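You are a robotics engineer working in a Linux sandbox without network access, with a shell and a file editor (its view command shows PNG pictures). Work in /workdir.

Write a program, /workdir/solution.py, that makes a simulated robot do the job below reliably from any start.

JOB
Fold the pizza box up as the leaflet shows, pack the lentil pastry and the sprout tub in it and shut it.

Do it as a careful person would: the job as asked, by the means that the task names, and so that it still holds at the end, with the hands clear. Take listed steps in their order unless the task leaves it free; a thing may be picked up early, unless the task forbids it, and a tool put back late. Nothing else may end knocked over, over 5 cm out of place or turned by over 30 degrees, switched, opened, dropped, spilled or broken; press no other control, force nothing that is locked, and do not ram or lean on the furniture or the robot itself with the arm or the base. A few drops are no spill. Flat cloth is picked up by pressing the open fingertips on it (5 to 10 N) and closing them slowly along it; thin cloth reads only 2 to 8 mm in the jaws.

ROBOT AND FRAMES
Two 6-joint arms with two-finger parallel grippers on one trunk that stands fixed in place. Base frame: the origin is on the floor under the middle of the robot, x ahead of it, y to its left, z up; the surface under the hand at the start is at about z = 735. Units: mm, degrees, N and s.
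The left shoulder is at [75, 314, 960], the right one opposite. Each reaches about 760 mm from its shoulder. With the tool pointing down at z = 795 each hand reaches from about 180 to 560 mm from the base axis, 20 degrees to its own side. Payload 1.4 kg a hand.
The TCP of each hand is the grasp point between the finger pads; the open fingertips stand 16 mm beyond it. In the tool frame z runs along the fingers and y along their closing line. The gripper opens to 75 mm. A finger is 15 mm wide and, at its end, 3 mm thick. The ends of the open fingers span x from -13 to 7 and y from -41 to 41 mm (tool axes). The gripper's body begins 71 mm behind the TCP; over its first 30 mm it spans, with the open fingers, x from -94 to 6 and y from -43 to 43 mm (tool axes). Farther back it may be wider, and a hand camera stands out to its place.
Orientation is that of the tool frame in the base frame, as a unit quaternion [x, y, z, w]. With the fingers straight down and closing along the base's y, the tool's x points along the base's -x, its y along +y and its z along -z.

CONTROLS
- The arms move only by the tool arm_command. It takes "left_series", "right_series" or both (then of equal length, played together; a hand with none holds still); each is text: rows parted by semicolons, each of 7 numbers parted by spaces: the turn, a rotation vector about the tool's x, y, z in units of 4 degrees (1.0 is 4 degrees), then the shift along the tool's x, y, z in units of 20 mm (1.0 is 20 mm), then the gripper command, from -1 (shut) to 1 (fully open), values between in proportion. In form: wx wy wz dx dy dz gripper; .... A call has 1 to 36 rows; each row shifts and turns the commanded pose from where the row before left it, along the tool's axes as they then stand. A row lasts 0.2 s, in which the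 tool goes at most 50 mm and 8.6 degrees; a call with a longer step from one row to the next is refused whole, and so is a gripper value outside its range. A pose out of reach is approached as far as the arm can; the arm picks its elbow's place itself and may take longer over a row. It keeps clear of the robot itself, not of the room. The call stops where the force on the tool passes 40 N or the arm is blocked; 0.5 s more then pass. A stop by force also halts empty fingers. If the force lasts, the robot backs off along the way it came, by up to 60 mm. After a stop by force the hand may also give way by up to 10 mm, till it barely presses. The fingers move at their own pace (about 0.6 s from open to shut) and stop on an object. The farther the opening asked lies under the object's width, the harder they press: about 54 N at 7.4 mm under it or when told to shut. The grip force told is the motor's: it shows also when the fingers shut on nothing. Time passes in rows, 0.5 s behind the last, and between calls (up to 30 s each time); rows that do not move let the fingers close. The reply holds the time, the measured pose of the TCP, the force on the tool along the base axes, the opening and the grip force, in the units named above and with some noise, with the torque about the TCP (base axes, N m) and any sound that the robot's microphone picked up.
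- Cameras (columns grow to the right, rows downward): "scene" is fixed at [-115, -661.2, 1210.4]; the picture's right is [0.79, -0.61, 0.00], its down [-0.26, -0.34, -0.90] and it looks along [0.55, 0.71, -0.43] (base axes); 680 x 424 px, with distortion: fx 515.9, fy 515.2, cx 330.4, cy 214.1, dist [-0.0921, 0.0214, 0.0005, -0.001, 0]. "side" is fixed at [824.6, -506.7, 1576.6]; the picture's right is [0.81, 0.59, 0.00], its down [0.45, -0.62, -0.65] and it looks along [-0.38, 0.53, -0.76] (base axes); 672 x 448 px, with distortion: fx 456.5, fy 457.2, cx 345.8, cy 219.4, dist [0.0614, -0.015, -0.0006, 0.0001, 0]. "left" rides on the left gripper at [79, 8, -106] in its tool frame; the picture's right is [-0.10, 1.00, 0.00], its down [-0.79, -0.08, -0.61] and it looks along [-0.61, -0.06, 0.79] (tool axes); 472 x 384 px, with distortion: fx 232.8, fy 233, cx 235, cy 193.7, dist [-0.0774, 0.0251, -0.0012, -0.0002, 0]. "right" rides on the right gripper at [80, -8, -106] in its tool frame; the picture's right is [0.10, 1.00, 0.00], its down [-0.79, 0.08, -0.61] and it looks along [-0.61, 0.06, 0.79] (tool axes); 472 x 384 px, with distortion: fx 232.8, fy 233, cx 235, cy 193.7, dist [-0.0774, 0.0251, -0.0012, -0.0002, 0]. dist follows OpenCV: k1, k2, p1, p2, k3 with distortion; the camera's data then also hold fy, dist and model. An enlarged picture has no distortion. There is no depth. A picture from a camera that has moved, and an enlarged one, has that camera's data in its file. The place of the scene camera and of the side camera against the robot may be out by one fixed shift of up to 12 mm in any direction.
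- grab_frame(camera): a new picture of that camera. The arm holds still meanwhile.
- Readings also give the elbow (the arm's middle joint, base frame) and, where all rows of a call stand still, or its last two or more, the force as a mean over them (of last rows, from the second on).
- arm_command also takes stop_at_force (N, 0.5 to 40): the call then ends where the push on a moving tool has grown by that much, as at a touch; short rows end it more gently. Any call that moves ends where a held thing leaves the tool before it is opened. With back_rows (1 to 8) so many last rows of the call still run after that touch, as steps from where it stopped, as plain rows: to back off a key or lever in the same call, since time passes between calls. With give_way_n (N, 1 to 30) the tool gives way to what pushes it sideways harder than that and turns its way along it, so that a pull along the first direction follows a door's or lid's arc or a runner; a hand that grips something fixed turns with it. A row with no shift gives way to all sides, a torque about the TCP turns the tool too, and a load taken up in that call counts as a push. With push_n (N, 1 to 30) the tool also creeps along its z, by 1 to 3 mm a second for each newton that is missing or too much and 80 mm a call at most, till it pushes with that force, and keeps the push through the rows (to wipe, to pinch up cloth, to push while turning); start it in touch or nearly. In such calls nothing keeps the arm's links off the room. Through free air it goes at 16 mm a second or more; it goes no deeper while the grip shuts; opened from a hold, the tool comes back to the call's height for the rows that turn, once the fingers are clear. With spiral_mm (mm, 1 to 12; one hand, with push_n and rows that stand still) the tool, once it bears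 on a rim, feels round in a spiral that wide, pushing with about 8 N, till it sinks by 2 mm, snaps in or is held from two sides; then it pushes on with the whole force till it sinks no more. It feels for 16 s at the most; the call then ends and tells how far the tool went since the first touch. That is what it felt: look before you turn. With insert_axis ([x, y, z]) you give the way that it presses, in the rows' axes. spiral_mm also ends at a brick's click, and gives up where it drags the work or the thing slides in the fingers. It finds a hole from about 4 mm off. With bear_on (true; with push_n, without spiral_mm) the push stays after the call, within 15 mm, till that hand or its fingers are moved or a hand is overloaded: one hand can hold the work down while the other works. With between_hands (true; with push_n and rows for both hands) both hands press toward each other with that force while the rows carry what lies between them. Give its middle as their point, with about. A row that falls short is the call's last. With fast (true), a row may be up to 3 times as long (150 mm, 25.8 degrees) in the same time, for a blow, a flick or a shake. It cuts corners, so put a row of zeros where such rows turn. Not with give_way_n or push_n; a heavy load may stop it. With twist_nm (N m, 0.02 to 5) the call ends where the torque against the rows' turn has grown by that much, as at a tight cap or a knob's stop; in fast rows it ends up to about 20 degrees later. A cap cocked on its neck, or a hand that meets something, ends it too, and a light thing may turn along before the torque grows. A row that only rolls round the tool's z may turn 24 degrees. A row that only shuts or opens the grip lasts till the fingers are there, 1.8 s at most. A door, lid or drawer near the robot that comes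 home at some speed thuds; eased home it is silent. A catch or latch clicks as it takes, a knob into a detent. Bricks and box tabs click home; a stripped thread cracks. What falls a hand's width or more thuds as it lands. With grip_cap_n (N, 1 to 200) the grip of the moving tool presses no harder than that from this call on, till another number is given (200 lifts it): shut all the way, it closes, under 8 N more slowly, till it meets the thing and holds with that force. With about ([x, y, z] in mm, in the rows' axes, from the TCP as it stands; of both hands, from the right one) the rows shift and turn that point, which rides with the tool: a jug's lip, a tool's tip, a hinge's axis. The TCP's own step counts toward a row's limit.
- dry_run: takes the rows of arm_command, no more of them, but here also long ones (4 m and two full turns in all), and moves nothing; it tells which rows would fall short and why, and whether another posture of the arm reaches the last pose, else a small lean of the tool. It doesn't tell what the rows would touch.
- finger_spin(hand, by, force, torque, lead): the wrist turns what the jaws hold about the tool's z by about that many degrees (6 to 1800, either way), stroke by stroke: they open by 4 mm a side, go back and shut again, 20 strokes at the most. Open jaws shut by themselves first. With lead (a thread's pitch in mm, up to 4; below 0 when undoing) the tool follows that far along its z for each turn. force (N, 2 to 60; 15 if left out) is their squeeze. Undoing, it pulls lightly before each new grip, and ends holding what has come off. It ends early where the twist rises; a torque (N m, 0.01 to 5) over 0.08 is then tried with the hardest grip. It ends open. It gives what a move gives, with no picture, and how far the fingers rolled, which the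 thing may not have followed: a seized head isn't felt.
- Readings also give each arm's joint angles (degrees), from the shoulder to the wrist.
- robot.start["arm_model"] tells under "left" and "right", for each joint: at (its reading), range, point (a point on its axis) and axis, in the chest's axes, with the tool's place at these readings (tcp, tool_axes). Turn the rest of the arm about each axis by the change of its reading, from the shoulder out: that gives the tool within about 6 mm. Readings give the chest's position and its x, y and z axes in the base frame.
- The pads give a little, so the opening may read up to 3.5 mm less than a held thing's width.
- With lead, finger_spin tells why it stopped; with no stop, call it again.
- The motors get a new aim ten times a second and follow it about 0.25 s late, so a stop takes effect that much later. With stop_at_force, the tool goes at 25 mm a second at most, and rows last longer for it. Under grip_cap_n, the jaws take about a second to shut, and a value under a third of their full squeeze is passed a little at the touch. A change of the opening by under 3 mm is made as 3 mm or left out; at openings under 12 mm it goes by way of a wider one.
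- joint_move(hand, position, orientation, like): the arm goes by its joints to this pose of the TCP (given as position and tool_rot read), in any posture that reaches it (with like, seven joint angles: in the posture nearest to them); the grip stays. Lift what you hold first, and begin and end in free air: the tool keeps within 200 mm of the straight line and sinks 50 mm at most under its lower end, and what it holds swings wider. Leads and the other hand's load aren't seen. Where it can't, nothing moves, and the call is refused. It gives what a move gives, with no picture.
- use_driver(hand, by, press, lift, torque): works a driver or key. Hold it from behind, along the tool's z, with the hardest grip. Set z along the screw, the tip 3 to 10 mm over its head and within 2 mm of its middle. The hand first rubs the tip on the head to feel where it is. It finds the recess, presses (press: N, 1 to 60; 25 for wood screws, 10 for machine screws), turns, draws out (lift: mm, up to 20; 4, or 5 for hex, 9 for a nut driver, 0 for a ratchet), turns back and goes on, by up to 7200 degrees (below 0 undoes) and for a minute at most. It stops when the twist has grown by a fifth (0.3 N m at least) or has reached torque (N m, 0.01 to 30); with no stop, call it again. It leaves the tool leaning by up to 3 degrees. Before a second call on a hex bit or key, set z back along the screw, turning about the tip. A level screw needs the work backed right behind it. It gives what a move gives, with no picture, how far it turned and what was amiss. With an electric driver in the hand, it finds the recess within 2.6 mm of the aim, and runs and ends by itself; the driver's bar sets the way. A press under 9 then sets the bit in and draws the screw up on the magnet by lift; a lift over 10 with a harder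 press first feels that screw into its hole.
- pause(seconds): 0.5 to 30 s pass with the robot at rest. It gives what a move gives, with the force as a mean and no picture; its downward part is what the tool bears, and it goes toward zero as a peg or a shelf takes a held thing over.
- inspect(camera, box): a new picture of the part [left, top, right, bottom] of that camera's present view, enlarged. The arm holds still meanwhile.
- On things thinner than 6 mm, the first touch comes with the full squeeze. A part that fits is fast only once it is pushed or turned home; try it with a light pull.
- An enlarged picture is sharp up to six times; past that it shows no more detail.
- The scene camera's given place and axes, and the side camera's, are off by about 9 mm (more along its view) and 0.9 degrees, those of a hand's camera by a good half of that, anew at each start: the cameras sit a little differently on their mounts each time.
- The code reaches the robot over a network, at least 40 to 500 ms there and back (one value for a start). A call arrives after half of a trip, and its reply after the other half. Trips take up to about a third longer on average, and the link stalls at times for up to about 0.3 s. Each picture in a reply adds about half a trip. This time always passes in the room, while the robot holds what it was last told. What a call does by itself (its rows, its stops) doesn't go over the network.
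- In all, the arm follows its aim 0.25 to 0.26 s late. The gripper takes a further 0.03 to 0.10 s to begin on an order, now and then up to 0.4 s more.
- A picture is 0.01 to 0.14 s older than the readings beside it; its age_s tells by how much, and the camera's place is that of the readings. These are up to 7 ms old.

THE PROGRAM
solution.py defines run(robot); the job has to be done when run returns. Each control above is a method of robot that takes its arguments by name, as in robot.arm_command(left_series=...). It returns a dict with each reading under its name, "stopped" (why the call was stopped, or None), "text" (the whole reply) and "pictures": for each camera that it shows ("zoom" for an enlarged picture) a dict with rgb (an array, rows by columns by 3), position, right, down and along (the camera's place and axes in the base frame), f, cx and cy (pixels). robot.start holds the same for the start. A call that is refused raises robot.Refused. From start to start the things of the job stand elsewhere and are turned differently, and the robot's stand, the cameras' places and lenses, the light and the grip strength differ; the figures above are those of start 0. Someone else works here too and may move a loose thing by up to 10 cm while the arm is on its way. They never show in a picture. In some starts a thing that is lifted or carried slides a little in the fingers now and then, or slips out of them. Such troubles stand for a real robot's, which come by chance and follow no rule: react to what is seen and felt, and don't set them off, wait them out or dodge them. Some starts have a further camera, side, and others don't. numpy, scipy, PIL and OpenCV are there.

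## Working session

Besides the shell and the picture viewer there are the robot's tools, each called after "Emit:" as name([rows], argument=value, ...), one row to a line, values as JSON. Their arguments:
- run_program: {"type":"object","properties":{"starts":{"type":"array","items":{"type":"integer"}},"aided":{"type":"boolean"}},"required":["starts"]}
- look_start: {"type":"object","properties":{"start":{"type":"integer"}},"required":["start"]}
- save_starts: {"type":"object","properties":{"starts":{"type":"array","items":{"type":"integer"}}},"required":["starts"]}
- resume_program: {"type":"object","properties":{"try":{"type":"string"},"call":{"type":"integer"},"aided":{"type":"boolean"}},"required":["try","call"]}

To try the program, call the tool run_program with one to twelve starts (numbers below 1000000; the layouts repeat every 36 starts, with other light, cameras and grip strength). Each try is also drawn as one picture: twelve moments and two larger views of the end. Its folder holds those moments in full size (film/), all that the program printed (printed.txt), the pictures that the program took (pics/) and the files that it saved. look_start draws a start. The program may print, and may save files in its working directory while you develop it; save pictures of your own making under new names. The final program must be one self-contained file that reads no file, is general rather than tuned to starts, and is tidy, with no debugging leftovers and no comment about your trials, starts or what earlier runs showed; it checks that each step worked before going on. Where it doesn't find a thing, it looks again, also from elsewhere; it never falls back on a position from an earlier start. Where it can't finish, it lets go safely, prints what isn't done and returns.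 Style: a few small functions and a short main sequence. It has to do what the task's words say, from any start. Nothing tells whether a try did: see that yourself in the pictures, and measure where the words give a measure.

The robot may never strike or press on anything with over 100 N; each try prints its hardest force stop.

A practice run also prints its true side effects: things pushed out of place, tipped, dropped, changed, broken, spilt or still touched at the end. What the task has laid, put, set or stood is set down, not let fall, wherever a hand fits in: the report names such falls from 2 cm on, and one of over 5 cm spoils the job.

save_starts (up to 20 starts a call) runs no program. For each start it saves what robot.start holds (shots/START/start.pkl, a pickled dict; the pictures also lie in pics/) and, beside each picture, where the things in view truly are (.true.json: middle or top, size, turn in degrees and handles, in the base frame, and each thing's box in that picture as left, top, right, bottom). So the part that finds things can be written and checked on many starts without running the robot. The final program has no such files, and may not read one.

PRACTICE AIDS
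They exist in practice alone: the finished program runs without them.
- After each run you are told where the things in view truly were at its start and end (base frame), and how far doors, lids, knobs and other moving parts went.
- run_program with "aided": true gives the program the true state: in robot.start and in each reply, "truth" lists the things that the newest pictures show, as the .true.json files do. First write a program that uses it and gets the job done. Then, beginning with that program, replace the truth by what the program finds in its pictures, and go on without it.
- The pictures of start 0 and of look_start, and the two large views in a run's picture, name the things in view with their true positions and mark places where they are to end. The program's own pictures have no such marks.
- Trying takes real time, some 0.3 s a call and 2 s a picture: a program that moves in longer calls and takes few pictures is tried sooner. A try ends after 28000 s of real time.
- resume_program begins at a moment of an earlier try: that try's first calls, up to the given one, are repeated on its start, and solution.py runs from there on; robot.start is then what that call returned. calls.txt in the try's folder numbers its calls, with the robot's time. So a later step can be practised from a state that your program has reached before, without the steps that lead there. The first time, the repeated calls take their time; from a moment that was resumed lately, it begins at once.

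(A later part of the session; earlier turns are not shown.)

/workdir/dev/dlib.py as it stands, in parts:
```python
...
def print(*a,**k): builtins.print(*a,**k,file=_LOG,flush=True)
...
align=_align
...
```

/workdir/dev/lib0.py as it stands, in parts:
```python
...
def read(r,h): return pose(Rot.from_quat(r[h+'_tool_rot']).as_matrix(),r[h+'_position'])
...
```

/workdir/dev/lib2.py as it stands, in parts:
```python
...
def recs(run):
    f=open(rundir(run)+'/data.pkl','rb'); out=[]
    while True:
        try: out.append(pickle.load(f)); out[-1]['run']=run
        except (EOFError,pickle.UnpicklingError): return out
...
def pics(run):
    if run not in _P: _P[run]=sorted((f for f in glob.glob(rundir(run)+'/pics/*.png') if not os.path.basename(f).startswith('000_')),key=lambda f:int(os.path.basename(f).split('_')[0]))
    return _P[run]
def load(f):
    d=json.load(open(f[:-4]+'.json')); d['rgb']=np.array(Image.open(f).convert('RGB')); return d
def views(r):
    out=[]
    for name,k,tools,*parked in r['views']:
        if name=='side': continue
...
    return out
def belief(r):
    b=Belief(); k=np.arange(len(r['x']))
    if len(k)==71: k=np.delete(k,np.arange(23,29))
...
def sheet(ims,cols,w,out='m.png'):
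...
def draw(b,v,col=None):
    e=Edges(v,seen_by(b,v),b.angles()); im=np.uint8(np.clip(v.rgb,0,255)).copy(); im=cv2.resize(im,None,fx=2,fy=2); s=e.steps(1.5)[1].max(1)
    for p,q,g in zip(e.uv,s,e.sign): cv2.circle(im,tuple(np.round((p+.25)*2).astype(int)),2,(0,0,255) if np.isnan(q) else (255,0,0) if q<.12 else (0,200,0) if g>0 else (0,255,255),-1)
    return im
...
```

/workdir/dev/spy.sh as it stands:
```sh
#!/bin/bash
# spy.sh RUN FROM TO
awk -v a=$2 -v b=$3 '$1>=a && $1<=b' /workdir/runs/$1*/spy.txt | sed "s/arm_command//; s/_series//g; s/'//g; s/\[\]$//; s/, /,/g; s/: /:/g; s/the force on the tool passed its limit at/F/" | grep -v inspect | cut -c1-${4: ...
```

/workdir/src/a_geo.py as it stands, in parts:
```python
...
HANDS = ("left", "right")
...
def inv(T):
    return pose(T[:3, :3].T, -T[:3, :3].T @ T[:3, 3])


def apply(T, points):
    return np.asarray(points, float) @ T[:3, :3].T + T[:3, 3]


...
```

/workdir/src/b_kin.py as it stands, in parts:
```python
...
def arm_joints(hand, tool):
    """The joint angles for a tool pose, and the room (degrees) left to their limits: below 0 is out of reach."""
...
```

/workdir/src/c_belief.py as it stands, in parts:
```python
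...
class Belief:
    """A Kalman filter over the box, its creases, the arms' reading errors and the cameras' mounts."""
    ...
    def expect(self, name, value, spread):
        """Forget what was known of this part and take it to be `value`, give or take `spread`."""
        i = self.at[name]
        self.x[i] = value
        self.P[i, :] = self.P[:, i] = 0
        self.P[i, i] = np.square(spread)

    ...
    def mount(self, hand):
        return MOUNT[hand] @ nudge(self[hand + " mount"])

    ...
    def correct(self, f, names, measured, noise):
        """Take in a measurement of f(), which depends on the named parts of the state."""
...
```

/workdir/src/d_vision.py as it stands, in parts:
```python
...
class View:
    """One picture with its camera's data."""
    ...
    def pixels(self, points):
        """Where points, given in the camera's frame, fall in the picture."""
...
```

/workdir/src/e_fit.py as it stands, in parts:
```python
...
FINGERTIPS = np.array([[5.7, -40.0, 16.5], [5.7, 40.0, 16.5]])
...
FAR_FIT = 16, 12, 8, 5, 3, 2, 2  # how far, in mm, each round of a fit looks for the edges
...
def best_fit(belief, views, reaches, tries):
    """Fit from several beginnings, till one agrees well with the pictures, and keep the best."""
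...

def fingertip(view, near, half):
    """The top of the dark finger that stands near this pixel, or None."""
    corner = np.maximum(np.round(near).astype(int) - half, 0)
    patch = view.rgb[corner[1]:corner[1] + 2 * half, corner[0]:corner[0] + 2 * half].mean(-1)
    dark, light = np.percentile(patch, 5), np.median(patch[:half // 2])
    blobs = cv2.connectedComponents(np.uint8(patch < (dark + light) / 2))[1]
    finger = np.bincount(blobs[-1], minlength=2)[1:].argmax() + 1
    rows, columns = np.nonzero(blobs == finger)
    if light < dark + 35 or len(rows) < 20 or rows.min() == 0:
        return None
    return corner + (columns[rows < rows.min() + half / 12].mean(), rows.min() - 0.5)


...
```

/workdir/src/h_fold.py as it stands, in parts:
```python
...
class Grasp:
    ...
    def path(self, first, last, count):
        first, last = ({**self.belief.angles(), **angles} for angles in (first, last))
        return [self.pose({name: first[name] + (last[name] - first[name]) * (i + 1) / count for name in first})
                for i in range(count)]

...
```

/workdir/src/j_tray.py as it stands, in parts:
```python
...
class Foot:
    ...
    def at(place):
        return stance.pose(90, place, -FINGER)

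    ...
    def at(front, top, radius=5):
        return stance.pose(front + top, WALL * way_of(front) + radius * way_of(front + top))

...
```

View /workdir/runs/077_start127/film.png

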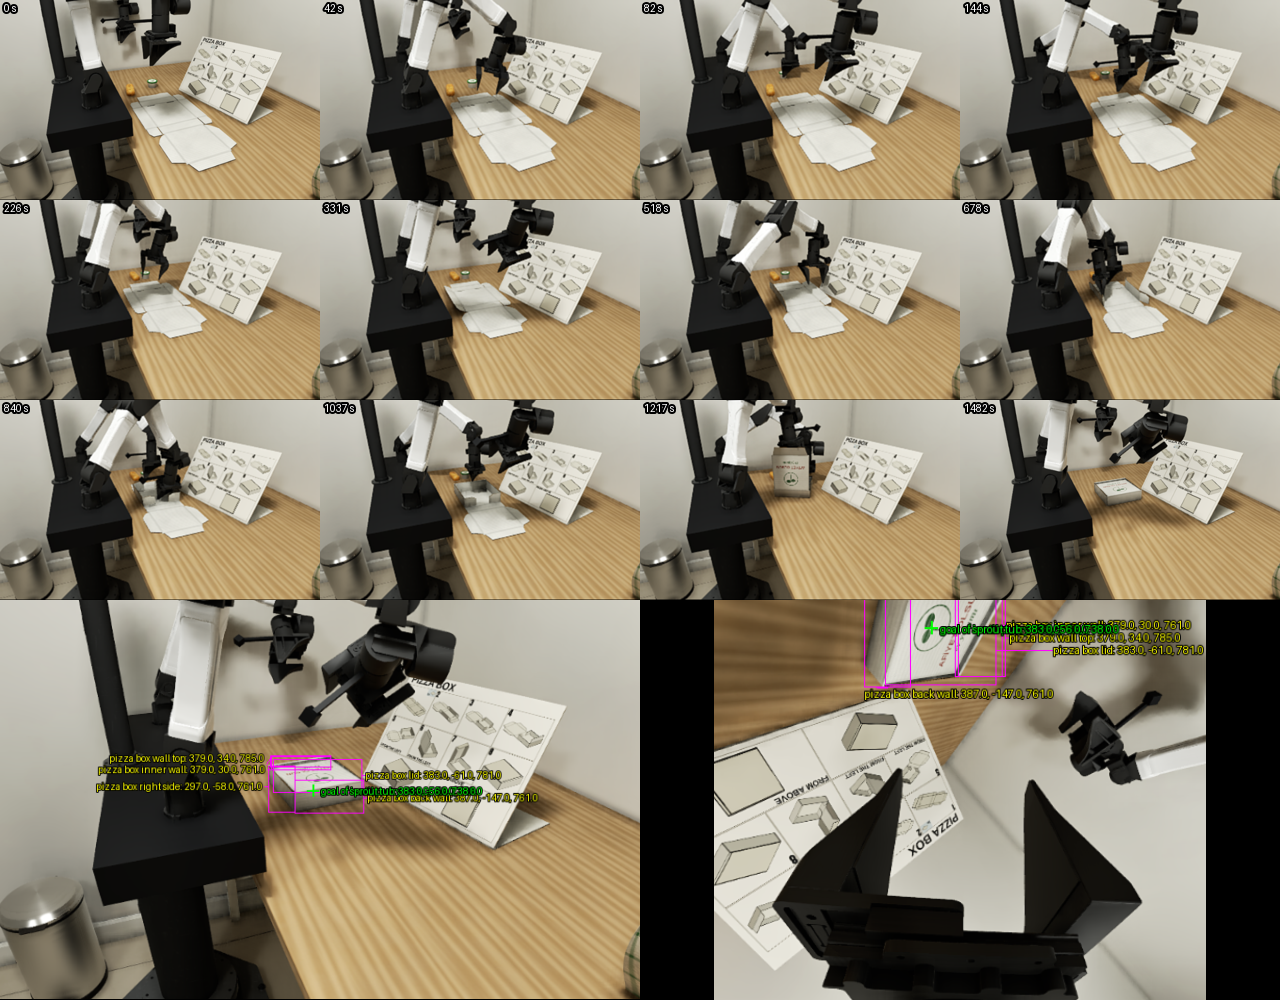

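```bash
cd /workdir && cat dev/lib2.py; cat dev/st2.py; python3 - <<'E'
import pickle
f=open('runs/077_start451/data.pkl','rb')
i=0
while True:
    try: r=pickle.load(f)
    except EOFError: break
    if r['call']<230: print(i,r['kind'],r['tag'],r['call'],[(v[0],v[1],v[3]) for v in r['views']])
    i+=1
E
```

```text
import pickle,re,json,glob,os,numpy as np
from PIL import Image
exec(''.join(open(f).read() for f in sorted(glob.glob('/workdir/src/[a-y]_*.py'))))
np.set_printoptions(precision=1,suppress=True,linewidth=200)
SHORT={k:''.join(w[0] for w in k.split()).upper() if ' ' in k else k for k in CREASES}
def rundir(run): return glob.glob(f'/workdir/runs/{run}*')[0]
def recs(run):
    f=open(rundir(run)+'/data.pkl','rb'); out=[]
    while True:
        try: out.append(pickle.load(f)); out[-1]['run']=run
        except (EOFError,pickle.UnpicklingError): return out
_P={}
def pics(run):
    if run not in _P: _P[run]=sorted((f for f in glob.glob(rundir(run)+'/pics/*.png') if not os.path.basename(f).startswith('000_')),key=lambda f:int(os.path.basename(f).split('_')[0]))
    return _P[run]
def load(f):
    d=json.load(open(f[:-4]+'.json')); d['rgb']=np.array(Image.open(f).convert('RGB')); return d
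def views(r):
    out=[]
    for name,k,tools,*parked in r['views']:
        if name=='side': continue
        f=pics(r['run'])[k-1]; v=View(name,load(f),parked[0] if parked else r['kind']=='survey'); v.tools=tools; v.file=f; out.append(v)
    return out
def belief(r):
    b=Belief(); k=np.arange(len(r['x']))
    if len(k)==71: k=np.delete(k,np.arange(23,29))
    n=len(k); b.x[:n]=r['x'][k]; b.P[:n,:n]=r['P'][np.ix_(k,k)]; b.loose=set(r.get('loose',())); return b
def truthed(r):
    b=belief(r); b.expect('box',r['truth'][0],[.5,.5,.4])
    for k,v in r['truth'][1].items(): b.expect(k,v,.5)
    return b
def sheet(ims,cols,w,out='m.png'):
    ims=[Image.fromarray(np.uint8(np.clip(i,0,255))) for i in ims]
    ims=[i.resize((int(i.width*min(w/i.width,w*.8/i.height)),int(i.height*min(w/i.width,w*.8/i.height))),Image.LANCZOS) for i in ims]
    rows=[ims[k:k+cols] for k in range(0,len(ims),cols)]; H=[max(i.height for i in r) for r in rows]
    W=Image.new('RGB',(w*cols,sum(H)))
    for j,r in enumerate(rows):
        for k,i in enumerate(r): W.paste(i,(w*k,sum(H[:j])))
    W.save('/workdir/dev/'+out)

def draw(b,v,col=None):
    e=Edges(v,seen_by(b,v),b.angles()); im=np.uint8(np.clip(v.rgb,0,255)).copy(); im=cv2.resize(im,None,fx=2,fy=2); s=e.steps(1.5)[1].max(1)
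    for p,q,g in zip(e.uv,s,e.sign): cv2.circle(im,tuple(np.round((p+.25)*2).astype(int)),2,(0,0,255) if np.isnan(q) else (255,0,0) if q<.12 else (0,200,0) if g>0 else (0,255,255),-1)
    return im
def qual(b,v): 
    a=judge(b,[v])(b.angles()); return '%d/%d'%(a.sum(),len(a))
def state(run,key):
    d=pickle.load(open(f'/tmp/st_{run}.pkl','rb'))[key]; b=Belief(); b.__dict__.update(d[0] if isinstance(d,tuple) else d); return (b,d[1]) if isinstance(d,tuple) else b
"""st2.py RUN CALL : state after the last survey at or before that call"""
import sys,base64,zlib,os
os.chdir('/workdir/dev'); sys.path.insert(0,'.')
from lib2 import *
run=sys.argv[1]; r=[r for r in recs(run) if r['kind']=='survey' and r['call']<=int(sys.argv[2])][-1]
b=belief(r); V=views(r); q=refit(b,V,r['expected'])
lens={}
for c in ('scene','right','left'):
    d=load(rundir(run)+f'/pics/000_{c}.png'); d['size']=np.array(d.pop('rgb').shape[1::-1]); lens[c]=d
T=dict(r['things']); T['pizza box']=dict(centre=[*r['truth'][0][:2],736],yaw=r['truth'][0][2]+180)
extra=dict(aim=V[0].tools,opening=dict(left=75.,right=75.),top=b.corners()[:,2].max(),clicks=2*int(b.angle('front')>85),off=b['box']-r['truth'][0])
blob=pickle.dumps((b.x,b.P,extra,lens,T,{},b.loose))
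open('state.py','w').write(f"STATE={base64.b64encode(zlib.compress(blob))!r}\nCALL0={r['call']}\n"); print(rundir(run),'call',r['call'],r['tag'],'q %.2f'%q)
0 align get_ready 15 [('left', 3, False)]
1 align get_ready 15 [('left', 5, False)]
2 align get_ready 15 [('left', 7, False)]
3 align get_ready 28 [('right', 9, False)]
4 align get_ready 28 [('right', 11, False)]
5 align get_ready 28 [('right', 13, False)]
6 align get_ready 34 [('scene', 14, True)]
7 align get_ready 34 [('right', 15, True)]
8 align get_ready 34 [('left', 16, True)]
9 edge get_ready 38 [('left', 17, False)]
10 food get_ready 39 [('left', 18, False)]
11 food get_ready 40 [('left', 19, False)]
12 food get_ready 41 [('left', 20, False)]
13 food move_food ut tub 45 [('left', 21, False)]
14 food move_food ut tub 57 [('left', 22, False)]
15 food move_food ut tub 58 [('left', 23, False)]
16 food move_food ut tub 62 [('left', 24, False)]
17 food move_food ut tub 66 [('left', 25, False)]
18 food move_food ut tub 70 [('left', 26, False)]
19 food move_food pastry 74 [('left', 27, False)]
20 food move_food pastry 85 [('left', 28, False)]
21 survey drag 118 [('scene', 29, True), ('right', 30, True), ('left', 31, True)]
22 align drag 130 [('left', 33, False)]
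23 align drag 130 [('left', 35, False)]
24 align drag 130 [('left', 37, False)]
25 align drag 143 [('right', 39, False)]
26 align drag 143 [('right', 41, False)]
27 align drag 143 [('right', 43, False)]
28 align drag 149 [('scene', 44, True)]
29 align drag 149 [('right', 45, True)]
30 align drag 149 [('left', 46, True)]
31 align get_ready 161 [('left', 49, False)]
32 align get_ready 161 [('left', 51, False)]
33 align get_ready 161 [('left', 53, False)]
34 align get_ready 175 [('right', 55, False)]
35 align get_ready 175 [('right', 57, False)]
36 align get_ready 175 [('right', 59, False)]
37 align get_ready 180 [('scene', 60, True)]
38 align get_ready 180 [('right', 61, True)]
39 align get_ready 180 [('left', 62, True)]
40 edge get_ready 183 [('left', 63, False)]
41 food get_ready 184 [('left', 64, False)]
42 food get_ready 185 [('left', 65, False)]
43 food get_ready 186 [('left', 66, False)]
44 food get_ready 187 [('left', 67, False)]
45 align get_ready 198 [('left', 69, False)]
46 align get_ready 198 [('left', 71, False)]
47 align get_ready 198 [('left', 73, False)]
48 align get_ready 210 [('right', 75, False)]
49 align get_ready 210 [('right', 77, False)]
50 align get_ready 210 [('right', 79, False)]
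51 align get_ready 216 [('scene', 80, True)]
52 align get_ready 216 [('right', 81, True)]
53 align get_ready 216 [('left', 82, True)]
```

```bash
cd /workdir/dev && cat > /tmp/a.py <<'E'
import sys; sys.path.insert(0,'/workdir/dev')
from lib2 import *
R=recs('077_start451')
ims=[]
for i in range(22,31):
    r=R[i]; b=belief(r); v=views(r)[0]; q=align(b,v,r['radius']); print(i,v.name,'%.2f'%q,b['box'],b[v.name+' joints'] if v.name in HANDS else '')
    if q<.7: ims.append(draw(b,v))
for i in (9,40): ims.append(views(R[i])[0].rgb)
sheet(ims,3,470)
E
python3 /tmp/a.py
```

```text
22 left 0.86 [371.6 -63.   -1. ] [-0.9  0.1 -1.9  0.2  1.6 -2. ]
23 left 0.81 [371.7 -62.9  -1. ] [-0.9 -0.3 -1.3  0.1  1.7 -2.1]
24 left 0.20 [371.7 -62.9  -1. ] [-1.  -0.2 -1.5  0.1  1.4 -2.3]
25 right 0.95 [371.6 -62.7  -1. ] [-0.6  0.2  0.5 -0.8 -1.9  1.4]
26 right 0.94 [371.5 -62.7  -1. ] [-0.6  0.2  0.6 -0.5 -1.9  1.2]
27 right 0.90 [371.5 -62.7  -1. ] [-0.5  0.2  0.7 -0.7 -1.7  1.4]
28 scene 0.98 [371.6 -62.1  -1. ] 
29 right 0.94 [371.8 -62.5  -1. ] [-0.5  0.2  0.7 -0.7 -1.7  1.4]
30 left 0.98 [369.  -63.   -0.8] [-1.1 -0.2 -1.4  0.1  1.4 -2.3]
```

View /workdir/dev/m.png

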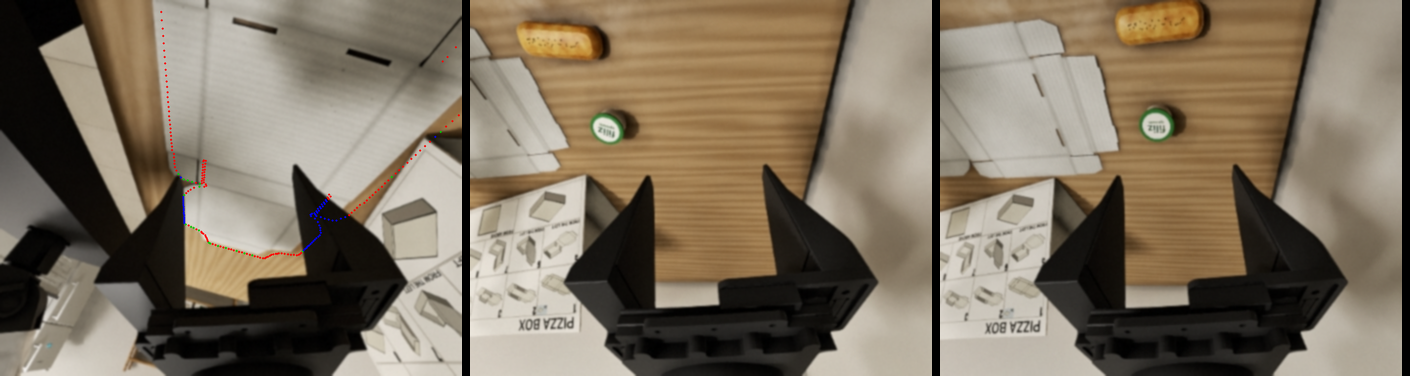

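```bash
cd /workdir/dev && cat > /tmp/a.py <<'E'
import sys; sys.path.insert(0,'/workdir/dev')
from lib2 import *
R=recs('077_start451')
for i in (0,1,2,22,23,24,31,32,33,45,46,47):
    r=R[i]; b=belief(r); v=views(r)[0]; b.expect('left slack',0,[5,5,5,1.5,1.5,1.5]); q=best_fit(b,[v],FAR_FIT,10); print(i,v.name,'%.2f'%q,b['box'],b['left slack'],b[v.name+' joints'],v.tools['left'][:3,3],arm_joints('left',v.tools['left'])[0])
E
python3 /tmp/a.py; dev=1; cd ..; dev/spy.sh 077_start451 118 132 200; grep -n '"age_s\|age' runs/077_start451/pics/*037*.json | head -3; ls runs/077_start451/pics | sed -n 60,90p
```

```text
0 left 0.93 [ 372.7 -233.5    1.7] [-0.1  0.2 -0.8 -0.1 -0.6 -0. ] [ 0.   0.2  0.  -1.3  0.8 -0.5] [ 305.3 -130.5  889.4] [57.6 52.8 48.1 67.2 89.8 30.8]
1 left 0.93 [ 374.  -234.6    1.5] [-0.5  1.8  0.1  0.2  0.2 -0.3] [ 0.   0.2  0.2 -1.8  1.  -0.8] [ 310.7 -126.5  840. ] [56.3 39.8 84.7 36.3 95.  74.7]
2 left 0.84 [ 372.7 -235.     1.1] [ 0.4 -0.2 -0.1 -0.2 -0.3  0.4] [-0.   0.1  0.9 -2.3  0.8 -1.4] [ 304.7 -132.5  859.8] [ 56.   57.9  46.   66.2  71.8 -17.6]
22 left 0.96 [371.9 -63.   -1. ] [ 1.5 -8.7  3.1 -0.3 -0.6  0.1] [-1.3  0.1 -2.2  0.5  1.7 -2.5] [342.2 -23.8 896.8] [46.5 50.8 50.9 79.8 89.2 20.8]
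23 left 0.89 [371.6 -63.   -1. ] [-3.9 -3.3  1.9 -0.1  0.1 -0.7] [-0.9  0.1 -1.8  0.2  1.6 -2.1] [351.  -19.7 843.3] [ 41.9  27.5 104.8  26.8  88.5  62.7]
24 left 0.85 [371.7 -62.9  -1. ] [ 4.5  3.6  2.4 -0.6 -1.3  0.9] [-0.9 -0.3 -1.4  0.1  1.6 -2.1] [344.4 -29.4 867.5] [ 44.4  47.5  63.6  67.2  70.2 -29. ]
31 left 0.96 [377.2 -63.6  -0.5] [-0.1  0.1 -0.9 -0.1 -0.5 -0. ] [ 0.   0.2 -0.1 -1.6  0.5 -0.2] [339.6 -15.5 891.2] [46.4 46.1 60.3 73.5 90.  19.5]
32 left 0.90 [378.7 -64.5  -0.7] [-0.2  1.8  1.   0.5  0.2 -0.1] [ 0.   0.2  0.1 -2.2  0.7 -0.4] [345.9  -9.3 839.7] [ 41.7  25.  109.7  23.1  89.2  61.2]
33 left 0.87 [377.7 -65.2  -1.3] [ 0.7  0.4  0.5 -0.  -0.3  0.3] [-0.   0.4  0.4 -2.5  0.5 -1.2] [342.2 -20.3 860.1] [ 44.2  44.3  70.6  62.2  71.1 -29.9]
45 left 0.96 [368.3 -66.   -0.9] [-0.8 -0.3 -0.9 -0.2 -0.1  0. ] [-0.2  0.2  0.6 -2.7  0.4 -1. ] [342.8 -20.1 896.6] [46.2 50.6 51.5 79.9 89.2 20.2]
46 left 0.92 [368.3 -66.   -0.9] [ 1.9  2.5 -0.1  0.2  0.1  0.1] [-0.2  0.4  0.5 -2.7  0.3 -1. ] [347.7 -17.2 840.9] [ 42.1  27.2 105.5  26.7  88.8  62.2]
47 left 0.87 [368.3 -66.1  -0.9] [ 0.1  0.5  0.2  0.  -0.2  0.2] [-0.3  0.6  0.3 -2.7  0.3 -1. ] [344.3 -24.3 865.8] [ 44.1  46.9  65.   66.7  70.7 -28.9]
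119 drag  {left:9} 199.5 [(l,[339.6,-23.1,898.4],[-5.8,6.8,-0.6],74.7)] 
120 drag  {left:1} 200.7 [(l,[342.2,-23.8,896.8],[-6.4,6.6,-1.5],74.7)] 
122 drag grab_frame {camera:left} None [] 
123 drag  {left:8} 204.6 [(l,[350.9,-22.9,842.1],[0.4,-0.1,-0.9],74.7)] 
124 drag  {left:1} 205.7 [(l,[351.0,-19.7,843.3],[3.1,-2.7,-1.5],74.7)] 
126 drag grab_frame {camera:left} None [] 
127 drag  {left:14} 210.7 [(l,[346.0,-26.8,866.4],[-2.9,3.6,-0.1],74.7)] 
128 drag  {left:1} 211.9 [(l,[344.4,-29.4,867.5],[-2.9,2.3,0.0],74.7)] 
130 drag grab_frame {camera:left} None [] 
131 drag  {left:1} 216.7 [(l,[344.4,-29.6,867.5],[-2.1,1.5,-1.0],74.7)] 
132 drag  {left:18} 221.2 [(l,[373.4,172.4,996.7],[3.3,0.0,0.2],74.7)] 
086_left.png
091_left.json
091_left.png
105_left.json
105_left.png
141_zoom.json
141_zoom.png
142_zoom.json
142_zoom.png
143_zoom.json
143_zoom.png
147_zoom.json
147_zoom.png
148_left.json
148_left.png
151_zoom.json
151_zoom.png
152_left.json
152_left.png
156_zoom.json
156_zoom.png
157_left.json
157_left.png
164_zoom.json
164_zoom.png
165_right.json
165_right.png
167_zoom.json
167_zoom.png
168_right.json
168_right.pnggrep: runs/077_start451/pics/*037*.json: No such file or directory
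```

```bash
cd /workdir/dev && cat > /tmp/a.py <<'E'
import sys; sys.path.insert(0,'/workdir/dev')
from lib2 import *
for run in ('077_start451','077_start127'):
  R=recs(run); last=None
  for i,r in enumerate(R[:56]):
    b=belief(r)
    if r['kind']=='food' or (r['kind']=='survey' and 'wall' in r['tag']): continue
    print(i,r['kind'],r['views'][0][0],b['box'],b['left joints'],b['left base'],b['left mount'],b['left park'],np.sqrt(np.diag(b.P)[b.at['box']]))
    if run[-3:]=='127' and i>32 or i>32 and i<45 : pass
    if i>33: break
E
python3 /tmp/a.py | sed 's/  */ /g; s/\[ /[/g'
```

```text
0 align left [366.4 -223.2 1.4] [0. 0. 0. 0. 0. 0.] [0. 0. 0.] [-4.1 -3.2 -9.3 0.2 -0.1 0.3] [0. 0. 0. 0. 0. 0.] [40. 40. 5.]
1 align left [374.3 -234.5 1.6] [0. 0.3 -0. -1.6 1.1 -0.7] [-0.5 0.5 -2.6] [-4.1 -3.4 -9.4 0.1 -0.1 0.3] [0. 0. 0. 0. 0. 0.] [14.4 10.4 2.6]
2 align left [372.9 -234.7 1.3] [0. 0.1 0.9 -2.3 0.8 -1.1] [-0.4 0.5 0.2] [-4.5 -3.6 -9.3 0. -0. 0.4] [0. 0. 0. 0. 0. 0.] [14.1 10.4 2. ]
3 align right [372.1 -236. 0.5] [-0.1 0.2 0.7 -2.3 0.6 -2. ] [-0.4 0.5 -0.4] [-4.9 -3.3 -9.3 0.2 0.1 0.4] [0. 0. 0. 0. 0. 0.] [13.9 10.1 1.5]
4 align right [371.5 -236.9 0.7] [-0.1 0.1 0.7 -2.4 0.6 -1.8] [-1.7 -0.8 -0.3] [-5. -3.4 -9.3 0.1 0.2 0.4] [0. 0. 0. 0. 0. 0.] [8.7 7.1 1.2]
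5 align right [373. -236.4 0.9] [-0.2 0.1 0.8 -2.4 0.6 -1.7] [-1.2 -0.9 -0.3] [-5.1 -3.4 -9.3 0.1 0.2 0.4] [0. 0. 0. 0. 0. 0.] [8.3 7.1 1. ]
6 align scene [372.3 -236.5 1.3] [-0.3 0.1 0.9 -2.5 0.7 -1.5] [-3. -1.7 -0.3] [-5.2 -3.5 -9.4 0.1 0.2 0.4] [0. 0. 0. 0. 0. 0.] [8.2 7. 1. ]
7 align right [371.3 -231.8 1.3] [-0.4 -0. 0.9 -2.4 0.7 -1.5] [-4.6 2.2 -0.8] [-5.1 -3.5 -9.4 0.1 0.2 0.4] [0. 0. 0. 0. 0. 0.] [6.4 5.3 0.5]
8 align left [368.7 -233.5 1.3] [-0.2 -0. 1. -2.5 0.7 -1.4] [-6.2 1. -0.7] [-5.2 -3.5 -9.4 0.1 0.2 0.4] [0. 0. 0. 0. 0. 0.] [3.8 3.4 0.4]
9 edge left [365.7 -233.4 1.5] [-0.2 -0.1 1.1 -2.5 0.7 -1.2] [-9. 1.1 -0.8] [-5.3 -3.6 -9.4 0. 0.3 0.4] [-2.6 4.5 1. -0.9 -0.7 0.6] [2.8 2.7 0.3]
21 survey scene [372. -55. 0.] [-0.2 -0.1 1.1 -2.5 0.7 -1.2] [-9. 1.1 -0.8] [-5.3 -3.6 -9.4 0. 0.3 0.4] [-2.6 4.5 1. -0.9 -0.7 0.6] [4.9 4.8 2. ]
22 align left [372. -63. -1.] [-1.5 0.2 -2.4 0.6 1.7 -2.7] [-31.1 -0.2 -2.6] [3.4 -3.6 7.5 0.5 -1. -0.5] [-1.3 6.5 1.6 -0.9 -0.7 0.5] [2.6 2.2 0.2]
23 align left [371.6 -63. -1. ] [-0.9 0.1 -1.9 0.2 1.6 -2. ] [-25.2 2. -0.4] [3.1 -4.2 7.2 0.2 -0.9 -0.5] [-1.6 6. 1.5 -0.9 -0.7 0.5] [2.5 2.1 0.2]
24 align left [371.7 -62.9 -1. ] [-0.9 -0.3 -1.3 0.1 1.7 -2.1] [-25.1 0.5 -1.5] [3.2 -4.2 7.1 0.2 -1. -0.5] [-1.5 6.2 1.5 -0.9 -0.7 0.5] [2.5 2.1 0.2]
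25 align right [371.7 -62.9 -1. ] [-1. -0.2 -1.5 0.1 1.4 -2.3] [-25.5 0.3 -1.2] [2.8 -4.4 7.1 0.1 -0.8 -0.4] [-1.5 6.3 1.6 -0.9 -0.7 0.5] [2.5 2.1 0.2]
26 align right [371.6 -62.7 -1. ] [-1. -0.2 -1.5 0.1 1.4 -2.3] [-25.7 0.3 -1. ] [2.8 -4.4 7.1 0.1 -0.8 -0.4] [-1.5 6.2 1.6 -0.9 -0.7 0.5] [2.5 2.1 0.2]
27 align right [371.5 -62.7 -1. ] [-1. -0.2 -1.5 0.1 1.4 -2.3] [-25.9 0.2 -0.9] [2.8 -4.4 7.1 0.1 -0.8 -0.4] [-1.5 6.2 1.5 -0.9 -0.7 0.5] [2.5 2.1 0.2]
28 align scene [371.5 -62.7 -1. ] [-1. -0.2 -1.5 0.1 1.4 -2.3] [-25.9 0.2 -0.8] [2.8 -4.4 7.1 0.1 -0.8 -0.4] [-1.5 6.2 1.6 -0.9 -0.7 0.5] [2.5 2.1 0.2]
29 align right [371.6 -62.1 -1. ] [-1. -0.2 -1.5 0.1 1.4 -2.3] [-26. 0.7 -0.9] [2.8 -4.4 7.1 0.1 -0.8 -0.4] [-1.2 6.3 1.1 -0.9 -0.7 0.5] [2.5 2.1 0.2]
30 align left [371.8 -62.5 -1. ] [-1.1 -0.2 -1.5 0.1 1.4 -2.3] [-25.8 0.3 -0.8] [2.8 -4.4 7.1 0.1 -0.8 -0.4] [0. 0. 0. 0. 0. 0.] [2.2 1.9 0.2]
31 align left [368.6 -55. -0.8] [0. 0. 0. 0. 0. 0.] [0. 0. 0.] [-4.1 -3. -9.9 0.2 -0.2 0.5] [0. 0. 0. 0. 0. 0.] [40. 40. 5.]
32 align left [378.8 -64.5 -0.4] [0. 0.2 -0.1 -2. 0.7 -0.2] [-0.6 0.4 -2.7] [-4.1 -3.2 -9.9 0.1 -0.1 0.5] [0. 0. 0. 0. 0. 0.] [12.3 10.5 2.7]
33 align left [377.8 -65.1 -1.2] [-0. 0.5 0.4 -2.5 0.5 -1.1] [-0.6 0.4 1.7] [-4.6 -3.5 -9.9 0. 0. 0.6] [0. 0. 0. 0. 0. 0.] [12.1 10.2 1.7]
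34 align right [377.7 -65.4 -1.7] [-0. 0.4 0.3 -2.5 0.4 -1.6] [-0.6 0.4 0.7] [-5.1 -3. -9.9 0.2 0.2 0.6] [0. 0. 0. 0. 0. 0.] [12. 10.2 1.4]
0 align left [373.1 -237.7 1.3] [0. 0. 0. 0. 0. 0.] [0. 0. 0.] [-0.4 -0.3 -7.1 0. 0. -0.3] [0. 0. 0. 0. 0. 0.] [40. 40. 5.]
1 align left [374.6 -234. 1.9] [0.1 0.4 0. -1.6 0.6 -0.6] [-0.1 -0.1 -2.7] [-0.4 -0.4 -7.1 -0. 0. -0.3] [0. 0. 0. 0. 0. 0.] [14.4 10.5 2.6]
2 align left [375.7 -234.1 3.2] [0.1 0.3 1.1 -2.6 0.9 0.8] [-0.2 -0.1 2.6] [-0.3 -0.7 -6.9 -0.1 -0. -0.2] [0. 0. 0. 0. 0. 0.] [14.1 10.4 2. ]
3 align right [374.3 -235.8 1.8] [0. 0.4 0.8 -2.6 0.6 -0.7] [-0.1 -0.1 1.4] [-0.8 -0.1 -6.9 0.1 0.1 -0.2] [0. 0. 0. 0. 0. 0.] [13.9 10.1 1.5]
4 align right [371.2 -236.4 1.8] [0.1 0.3 0.9 -2.7 0.6 -0.6] [-2.3 -0.3 1.3] [-0.8 -0.2 -6.9 0.1 0.2 -0.2] [0. 0. 0. 0. 0. 0.] [8.7 7.1 1.2]
5 align right [371.8 -235.9 1.8] [0.1 0.3 0.9 -2.7 0.6 -0.6] [-1.9 0. 1.3] [-0.8 -0.2 -6.9 0.1 0.1 -0.2] [0. 0. 0. 0. 0. 0.] [8.3 7. 1.1]
6 align scene [371. -236.1 2.1] [0. 0.3 1. -2.7 0.6 -0.4] [-3.6 -0.8 1.3] [-0.9 -0.2 -7. 0. 0.2 -0.2] [0. 0. 0. 0. 0. 0.] [8.1 7. 1. ]
7 align right [369.6 -237.1 1.6] [0.2 0.3 0.9 -2.7 0.6 -0.6] [-2.7 -0.2 1.3] [-0.8 -0.2 -6.9 0.1 0.1 -0.2] [0. 0. 0. 0. 0. 0.] [6.4 5.5 0.5]
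8 align left [366.5 -240.7 1.6] [0.4 0.4 0.9 -2.7 0.6 -0.5] [-4.1 -2.6 1.4] [-0.9 -0.2 -6.9 0.1 0.2 -0.2] [0. 0. 0. 0. 0. 0.] [3.8 3.4 0.4]
9 edge left [367. -240.9 1.4] [0.5 0.4 0.8 -2.7 0.6 -0.6] [-3. -2.4 1.5] [-0.8 -0.1 -6.9 0.1 0.1 -0.2] [-2.5 1.3 0.1 -1. -0.7 0.7] [2.8 2.7 0.3]
23 survey scene [372. -55. 0.] [0.5 0.4 0.8 -2.7 0.6 -0.6] [-3. -2.4 1.5] [-0.8 -0.1 -6.9 0.1 0.1 -0.2] [-2.5 1.3 0.1 -1. -0.7 0.7] [4.9 4.8 2. ]
24 align left [371.4 -63.1 -1.2] [-0.7 0.5 -2.1 0. 1.4 -2. ] [-21.3 -2.8 0.3] [6.4 -0.7 8.4 0.4 -1. -0.9] [-1.2 3. 0.8 -1. -0.9 0.7] [2.6 2.2 0.2]
25 align left [371.1 -63. -1.1] [-0.1 0.7 -1.8 -0.4 1.3 -1.4] [-16.4 -1. 3.5] [6.1 -1.3 8.1 0.2 -0.9 -0.9] [-1.5 2.6 0.7 -1. -0.9 0.7] [2.6 2.2 0.2]
26 align left [371. -63. -1.1] [-0. 0.4 -1.7 -0.2 1.2 -1.5] [-15.3 -1.4 1.7] [6. -1.3 8. 0.2 -0.8 -0.9] [-1.5 2.6 0.7 -1. -0.9 0.7] [2.6 2.2 0.2]
27 align right [371. -63.1 -1.1] [-0.1 0.7 -2.1 -0.4 0.9 -1.7] [-15.7 0.4 1.5] [4.6 -0.8 7.8 0.4 -0.3 -0.8] [-1.5 2.6 0.8 -1. -0.9 0.7] [2.6 2.2 0.2]
28 align right [370.9 -63. -1.1] [-0.1 0.7 -2.1 -0.4 0.9 -1.7] [-16. 0.4 1.6] [4.6 -0.8 7.8 0.4 -0.3 -0.8] [-1.5 2.5 0.7 -1. -0.9 0.7] [2.6 2.2 0.2]
29 align right [370.8 -63. -1.1] [-0.1 0.7 -2.1 -0.4 0.9 -1.7] [-16.1 0.4 1.6] [4.6 -0.8 7.8 0.4 -0.3 -0.8] [-1.6 2.4 0.7 -1. -0.9 0.7] [2.6 2.2 0.2]
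30 align scene [370.8 -62.9 -1.2] [-0.1 0.7 -2.1 -0.4 0.9 -1.7] [-16.1 0.4 1.7] [4.6 -0.8 7.8 0.4 -0.3 -0.8] [-1.5 2.5 0.7 -1. -0.9 0.7] [2.6 2.2 0.2]
31 align right [371.1 -62.8 -1.1] [-0.1 0.7 -2.1 -0.4 0.9 -1.7] [-16.1 0.2 1.7] [4.6 -0.8 7.8 0.4 -0.3 -0.8] [-1.5 2.4 0.6 -1. -0.8 0.7] [2.5 2.1 0.2]
32 align left [371.3 -63.5 -1.1] [-0.2 0.7 -2.1 -0.4 0.9 -1.7] [-16. -0.5 1.7] [4.6 -0.8 7.8 0.4 -0.3 -0.8] [0. 0. 0. 0. 0. 0.] [2.2 1.9 0.2]
45 survey scene [374.7 -68.5 -0.7] [-0.1 0.7 -2.1 -0.5 0.9 -1.7] [-16.1 -1.1 1.9] [4.6 -0.8 7.8 0.4 -0.3 -0.8] [-1.4 3.8 -1.7 -1. -0.3 0.1] [1.9 1.8 0.2]
```

```bash
cd /workdir/dev && cat > /tmp/a.py <<'E'
import sys; sys.path.insert(0,'/workdir/dev')
from lib2 import *
ims=[]
for run,ks in (('077_start451',(2,4,6,32,34,36)),):
  for k in ks:
    v=View('left',load(pics(run)[k-1])); b=Belief()
    ex=v.pixels(apply(inv(b.mount('left')),FINGERTIPS)); im=np.uint8(np.clip(v.rgb,0,255)).copy()
    for e in ex:
        t=fingertip(v,e,60); print(k,e,t)
        cv2.rectangle(im,tuple(np.int32(e-60)),tuple(np.int32(e+60)),(0,0,255),1)
        if t is not None: cv2.circle(im,tuple(np.int32(t)),5,(255,0,0),-1)
    ims.append(im)
sheet(ims,3,470)
E
python3 /tmp/a.py
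```

```text
2 [101.4 190.1] [123.9 205.5]
2 [370.8 167.3] [376.5 182.5]
4 [101.4 190.1] [123.8 205.5]
4 [370.8 167.3] [376.2 181.5]
6 [101.4 190.1] [123.7 206.5]
6 [370.8 167.3] [376.6 182.5]
32 [101.4 190.1] [124.3 205.5]
32 [370.8 167.3] [376.2 181.5]
34 [101.4 190.1] [ 44.  186.5]
34 [370.8 167.3] [378.1 168.5]
36 [101.4 190.1] [123.6 205.5]
36 [370.8 167.3] [375.9 182.5]
```

View /workdir/dev/m.png

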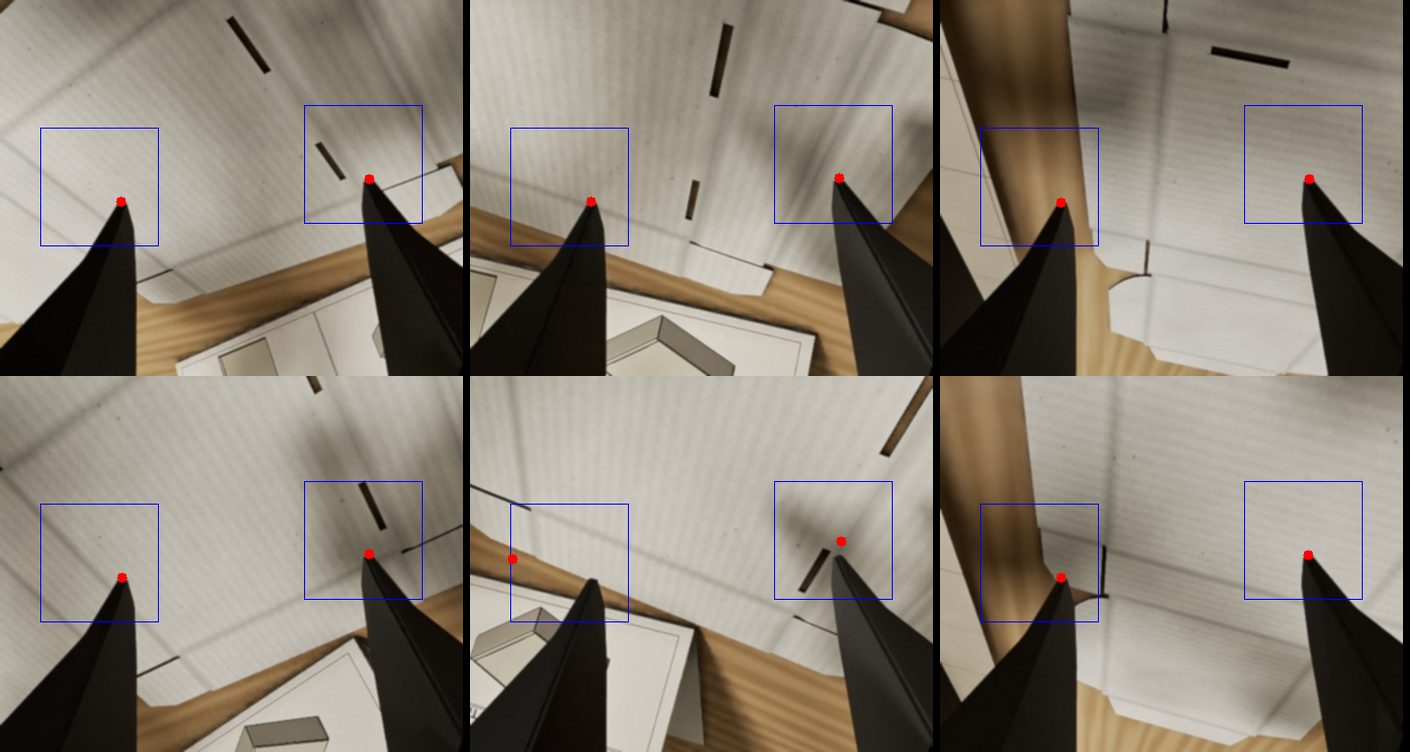

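```bash
cd /workdir && cp -r src dev/old/src_c10 && python3 - <<'E'
import re
p='src/e_fit.py'; s=open(p).read()
i=s.index('def fingertip(')
s=s[:i]+'''def fingertip(grey, near, half):
    """The top of the dark finger that stands near this pixel, or None."""
    corner = np.maximum(np.round(near).astype(int) - half, 0)
    patch = grey[corner[1]:corner[1] + 2 * half, corner[0]:corner[0] + 2 * half]
    dark, light = np.percentile(patch, 3), np.median(patch[:half // 2])
    blobs = cv2.connectedComponents(np.uint8(patch < 0.6 * dark + 0.4 * light))[1]
    finger = np.bincount(blobs[-1], minlength=2)[1:].argmax() + 1
    rows, columns = np.nonzero(blobs == finger)
    if light < dark + 35 or len(rows) < 20 or rows.min() == 0:
        return None
    return corner + (columns[rows < rows.min() + half / 12].mean(), rows.min() - 1)


def find_mount(belief, hand, views):
    """Learn how the hand's camera sits from the open fingertips, which alone are dark in all of these pictures."""
    def expected():
        return views[0].pixels(apply(inv(belief.mount(hand)), FINGERTIPS)).ravel()

    grey = np.max([view.rgb.mean(-1) for view in views], 0)
    tips = [fingertip(grey, near, 60) for near in expected().reshape(2, 2)]
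    if any(tip is None for tip in tips):
        return False
    belief.correct(expected, [hand + " mount"], np.ravel(tips), 1.0)
    return True
'''
open(p,'w').write(s)
E
cat > /tmp/a.py <<'E'
import sys; sys.path.insert(0,'/workdir/dev')
from lib2 import *
G={}; exec(''.join(open(f).read() for f in sorted(glob.glob('/workdir/dev/old/src_c10/[a-y]_*.py'))),G)
for d in sorted(glob.glob('/workdir/runs/07[2-7]*')):
    run=os.path.basename(d)
    if not os.path.exists(d+'/data.pkl'): continue
    R=[r for r in recs(run) if r['kind']=='align' and not r['views'][0][3:]==(True,) and r['views'][0][0] in HANDS]
    out=[]; B={h:Belief() for h in HANDS}
    for j in range(0,len(R)-2,3):
        h=R[j]['views'][0][0]; V=[View(h,load(pics(run)[r['views'][0][1]-2])) for r in R[j:j+3]]
        b=B[h]; ex=lambda b:V[0].pixels(apply(inv(b.mount(h)),FINGERTIPS))
        grey=np.max([v.rgb.mean(-1) for v in V],0); t=[fingertip(grey,n,60) for n in ex(b)]
        old=ex(belief(R[j]))
        out.append(h[0]+(' None' if any(x is None for x in t) else ' '+','.join('%.0f'%x for x in (np.array(t)-old).ravel())))
        find_mount(b,h,V)
    print(run,' | '.join(out))
E
python3 /tmp/a.py
```

```text
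072_start13 l -0,-1,0,-0 | r -0,-0,0,-1 | l -0,-1,0,-0 | r 1,-0,-0,-1
072_start14 l 1,1,0,0 | r 0,0,0,-1 | l 0,0,0,0 | r 0,0,-0,-1
072_start2 l -0,-1,0,1 | r 0,-0,1,0 | l -0,-1,0,1 | r 0,-0,-0,-1
072_start31 l 0,-1,0,-0 | r -0,1,0,-1 | l 0,-0,0,-0 | r 0,1,0,-1
073_start13 
074_start13 
075_start12 l 0,0,-0,-1 | r -0,-0,0,2 | l 1,-0,-0,0 | r 0,-0,-0,1
075_start13 l -0,-1,0,-0 | r -0,-0,0,-1 | l 0,-1,-1,-0 | r 0,-0,0,-1
075_start19 l -0,-0,-0,-1 | r -0,1,-8,10 | l 0,-0,0,-0 | r 0,-0,-4,5
075_start31 l 0,-1,0,-0 | r -0,1,0,-1 | l 0,-0,-0,-1 | r -0,1,-0,-1
076_start12 l 0,0,-0,-1 | r -0,-1,0,1 | l 0,-0,-0,-1 | r 0,-0,-0,0
076_start13 l -0,-1,0,-0 | r -0,-0,0,-1 | l -0,-1,0,-0 | r -0,-0,0,-1 | l 0,-1,-0,-0 | r 0,-0,-0,-1
076_start5 l 0,-0,0,-1 | r -0,-1,0,-0 | l 0,0,-0,-0 | r -0,-1,0,-0
077_start127 l 0,0,0,-0 | r -0,0,0,-0 | l 29,1,-0,1 | r -2,0,-0,0
077_start140 l 0,1,0,-1 | r -0,-0,0,-2 | l 0,0,-0,-1 | r 1,-0,-1,-1
077_start211 l 0,1,-0,-1 | r 0,-1,-0,-0 | l 0,0,-0,-0 | r 0,-1,-0,-0
077_start324 l -0,0,-0,-0 | r -0,1,0,1 | l 0,-0,0,-0 | r -0,1,0,1
077_start451 l 0,1,-0,-1 | r 0,0,-0,-0 | l 32,3,0,1 | r 0,-0,-0,1 | l 0,1,0,0 | r 0,-0,0,0 | l 0,1,0,0 | r 0,-0,0,0
077_start579 l -0,0,0,1 | r -0,1,0,0 | l 0,0,0,1 | r -0,1,0,-0
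```

```bash
cd /workdir/dev && cat > /tmp/a.py <<'E'
import sys; sys.path.insert(0,'/workdir/dev')
from lib2 import *
ims=[]
for run,j in (('075_start19',3),('075_start19',9),('077_start127',6)):
    R=[r for r in recs(run) if r['kind']=='align' and not r['views'][0][3:]==(True,) and r['views'][0][0] in HANDS]
    h=R[j]['views'][0][0]; V=[View(h,load(pics(run)[r['views'][0][1]-2])) for r in R[j:j+3]]
    b=Belief(); ex=lambda b:V[0].pixels(apply(inv(b.mount(h)),FINGERTIPS))
    grey=np.max([v.rgb.mean(-1) for v in V],0); im=np.uint8(np.dstack([grey]*3)).copy()
    for n,o in zip(ex(b),ex(belief(R[j]))):
        cv2.circle(im,tuple(np.int32(fingertip(grey,n,60))),3,(255,0,0),-1); cv2.circle(im,tuple(np.int32(o)),3,(0,0,255),-1)
    ims.append(im)
sheet(ims,3,470)
E
python3 /tmp/a.py
```

```text
(no output)
```

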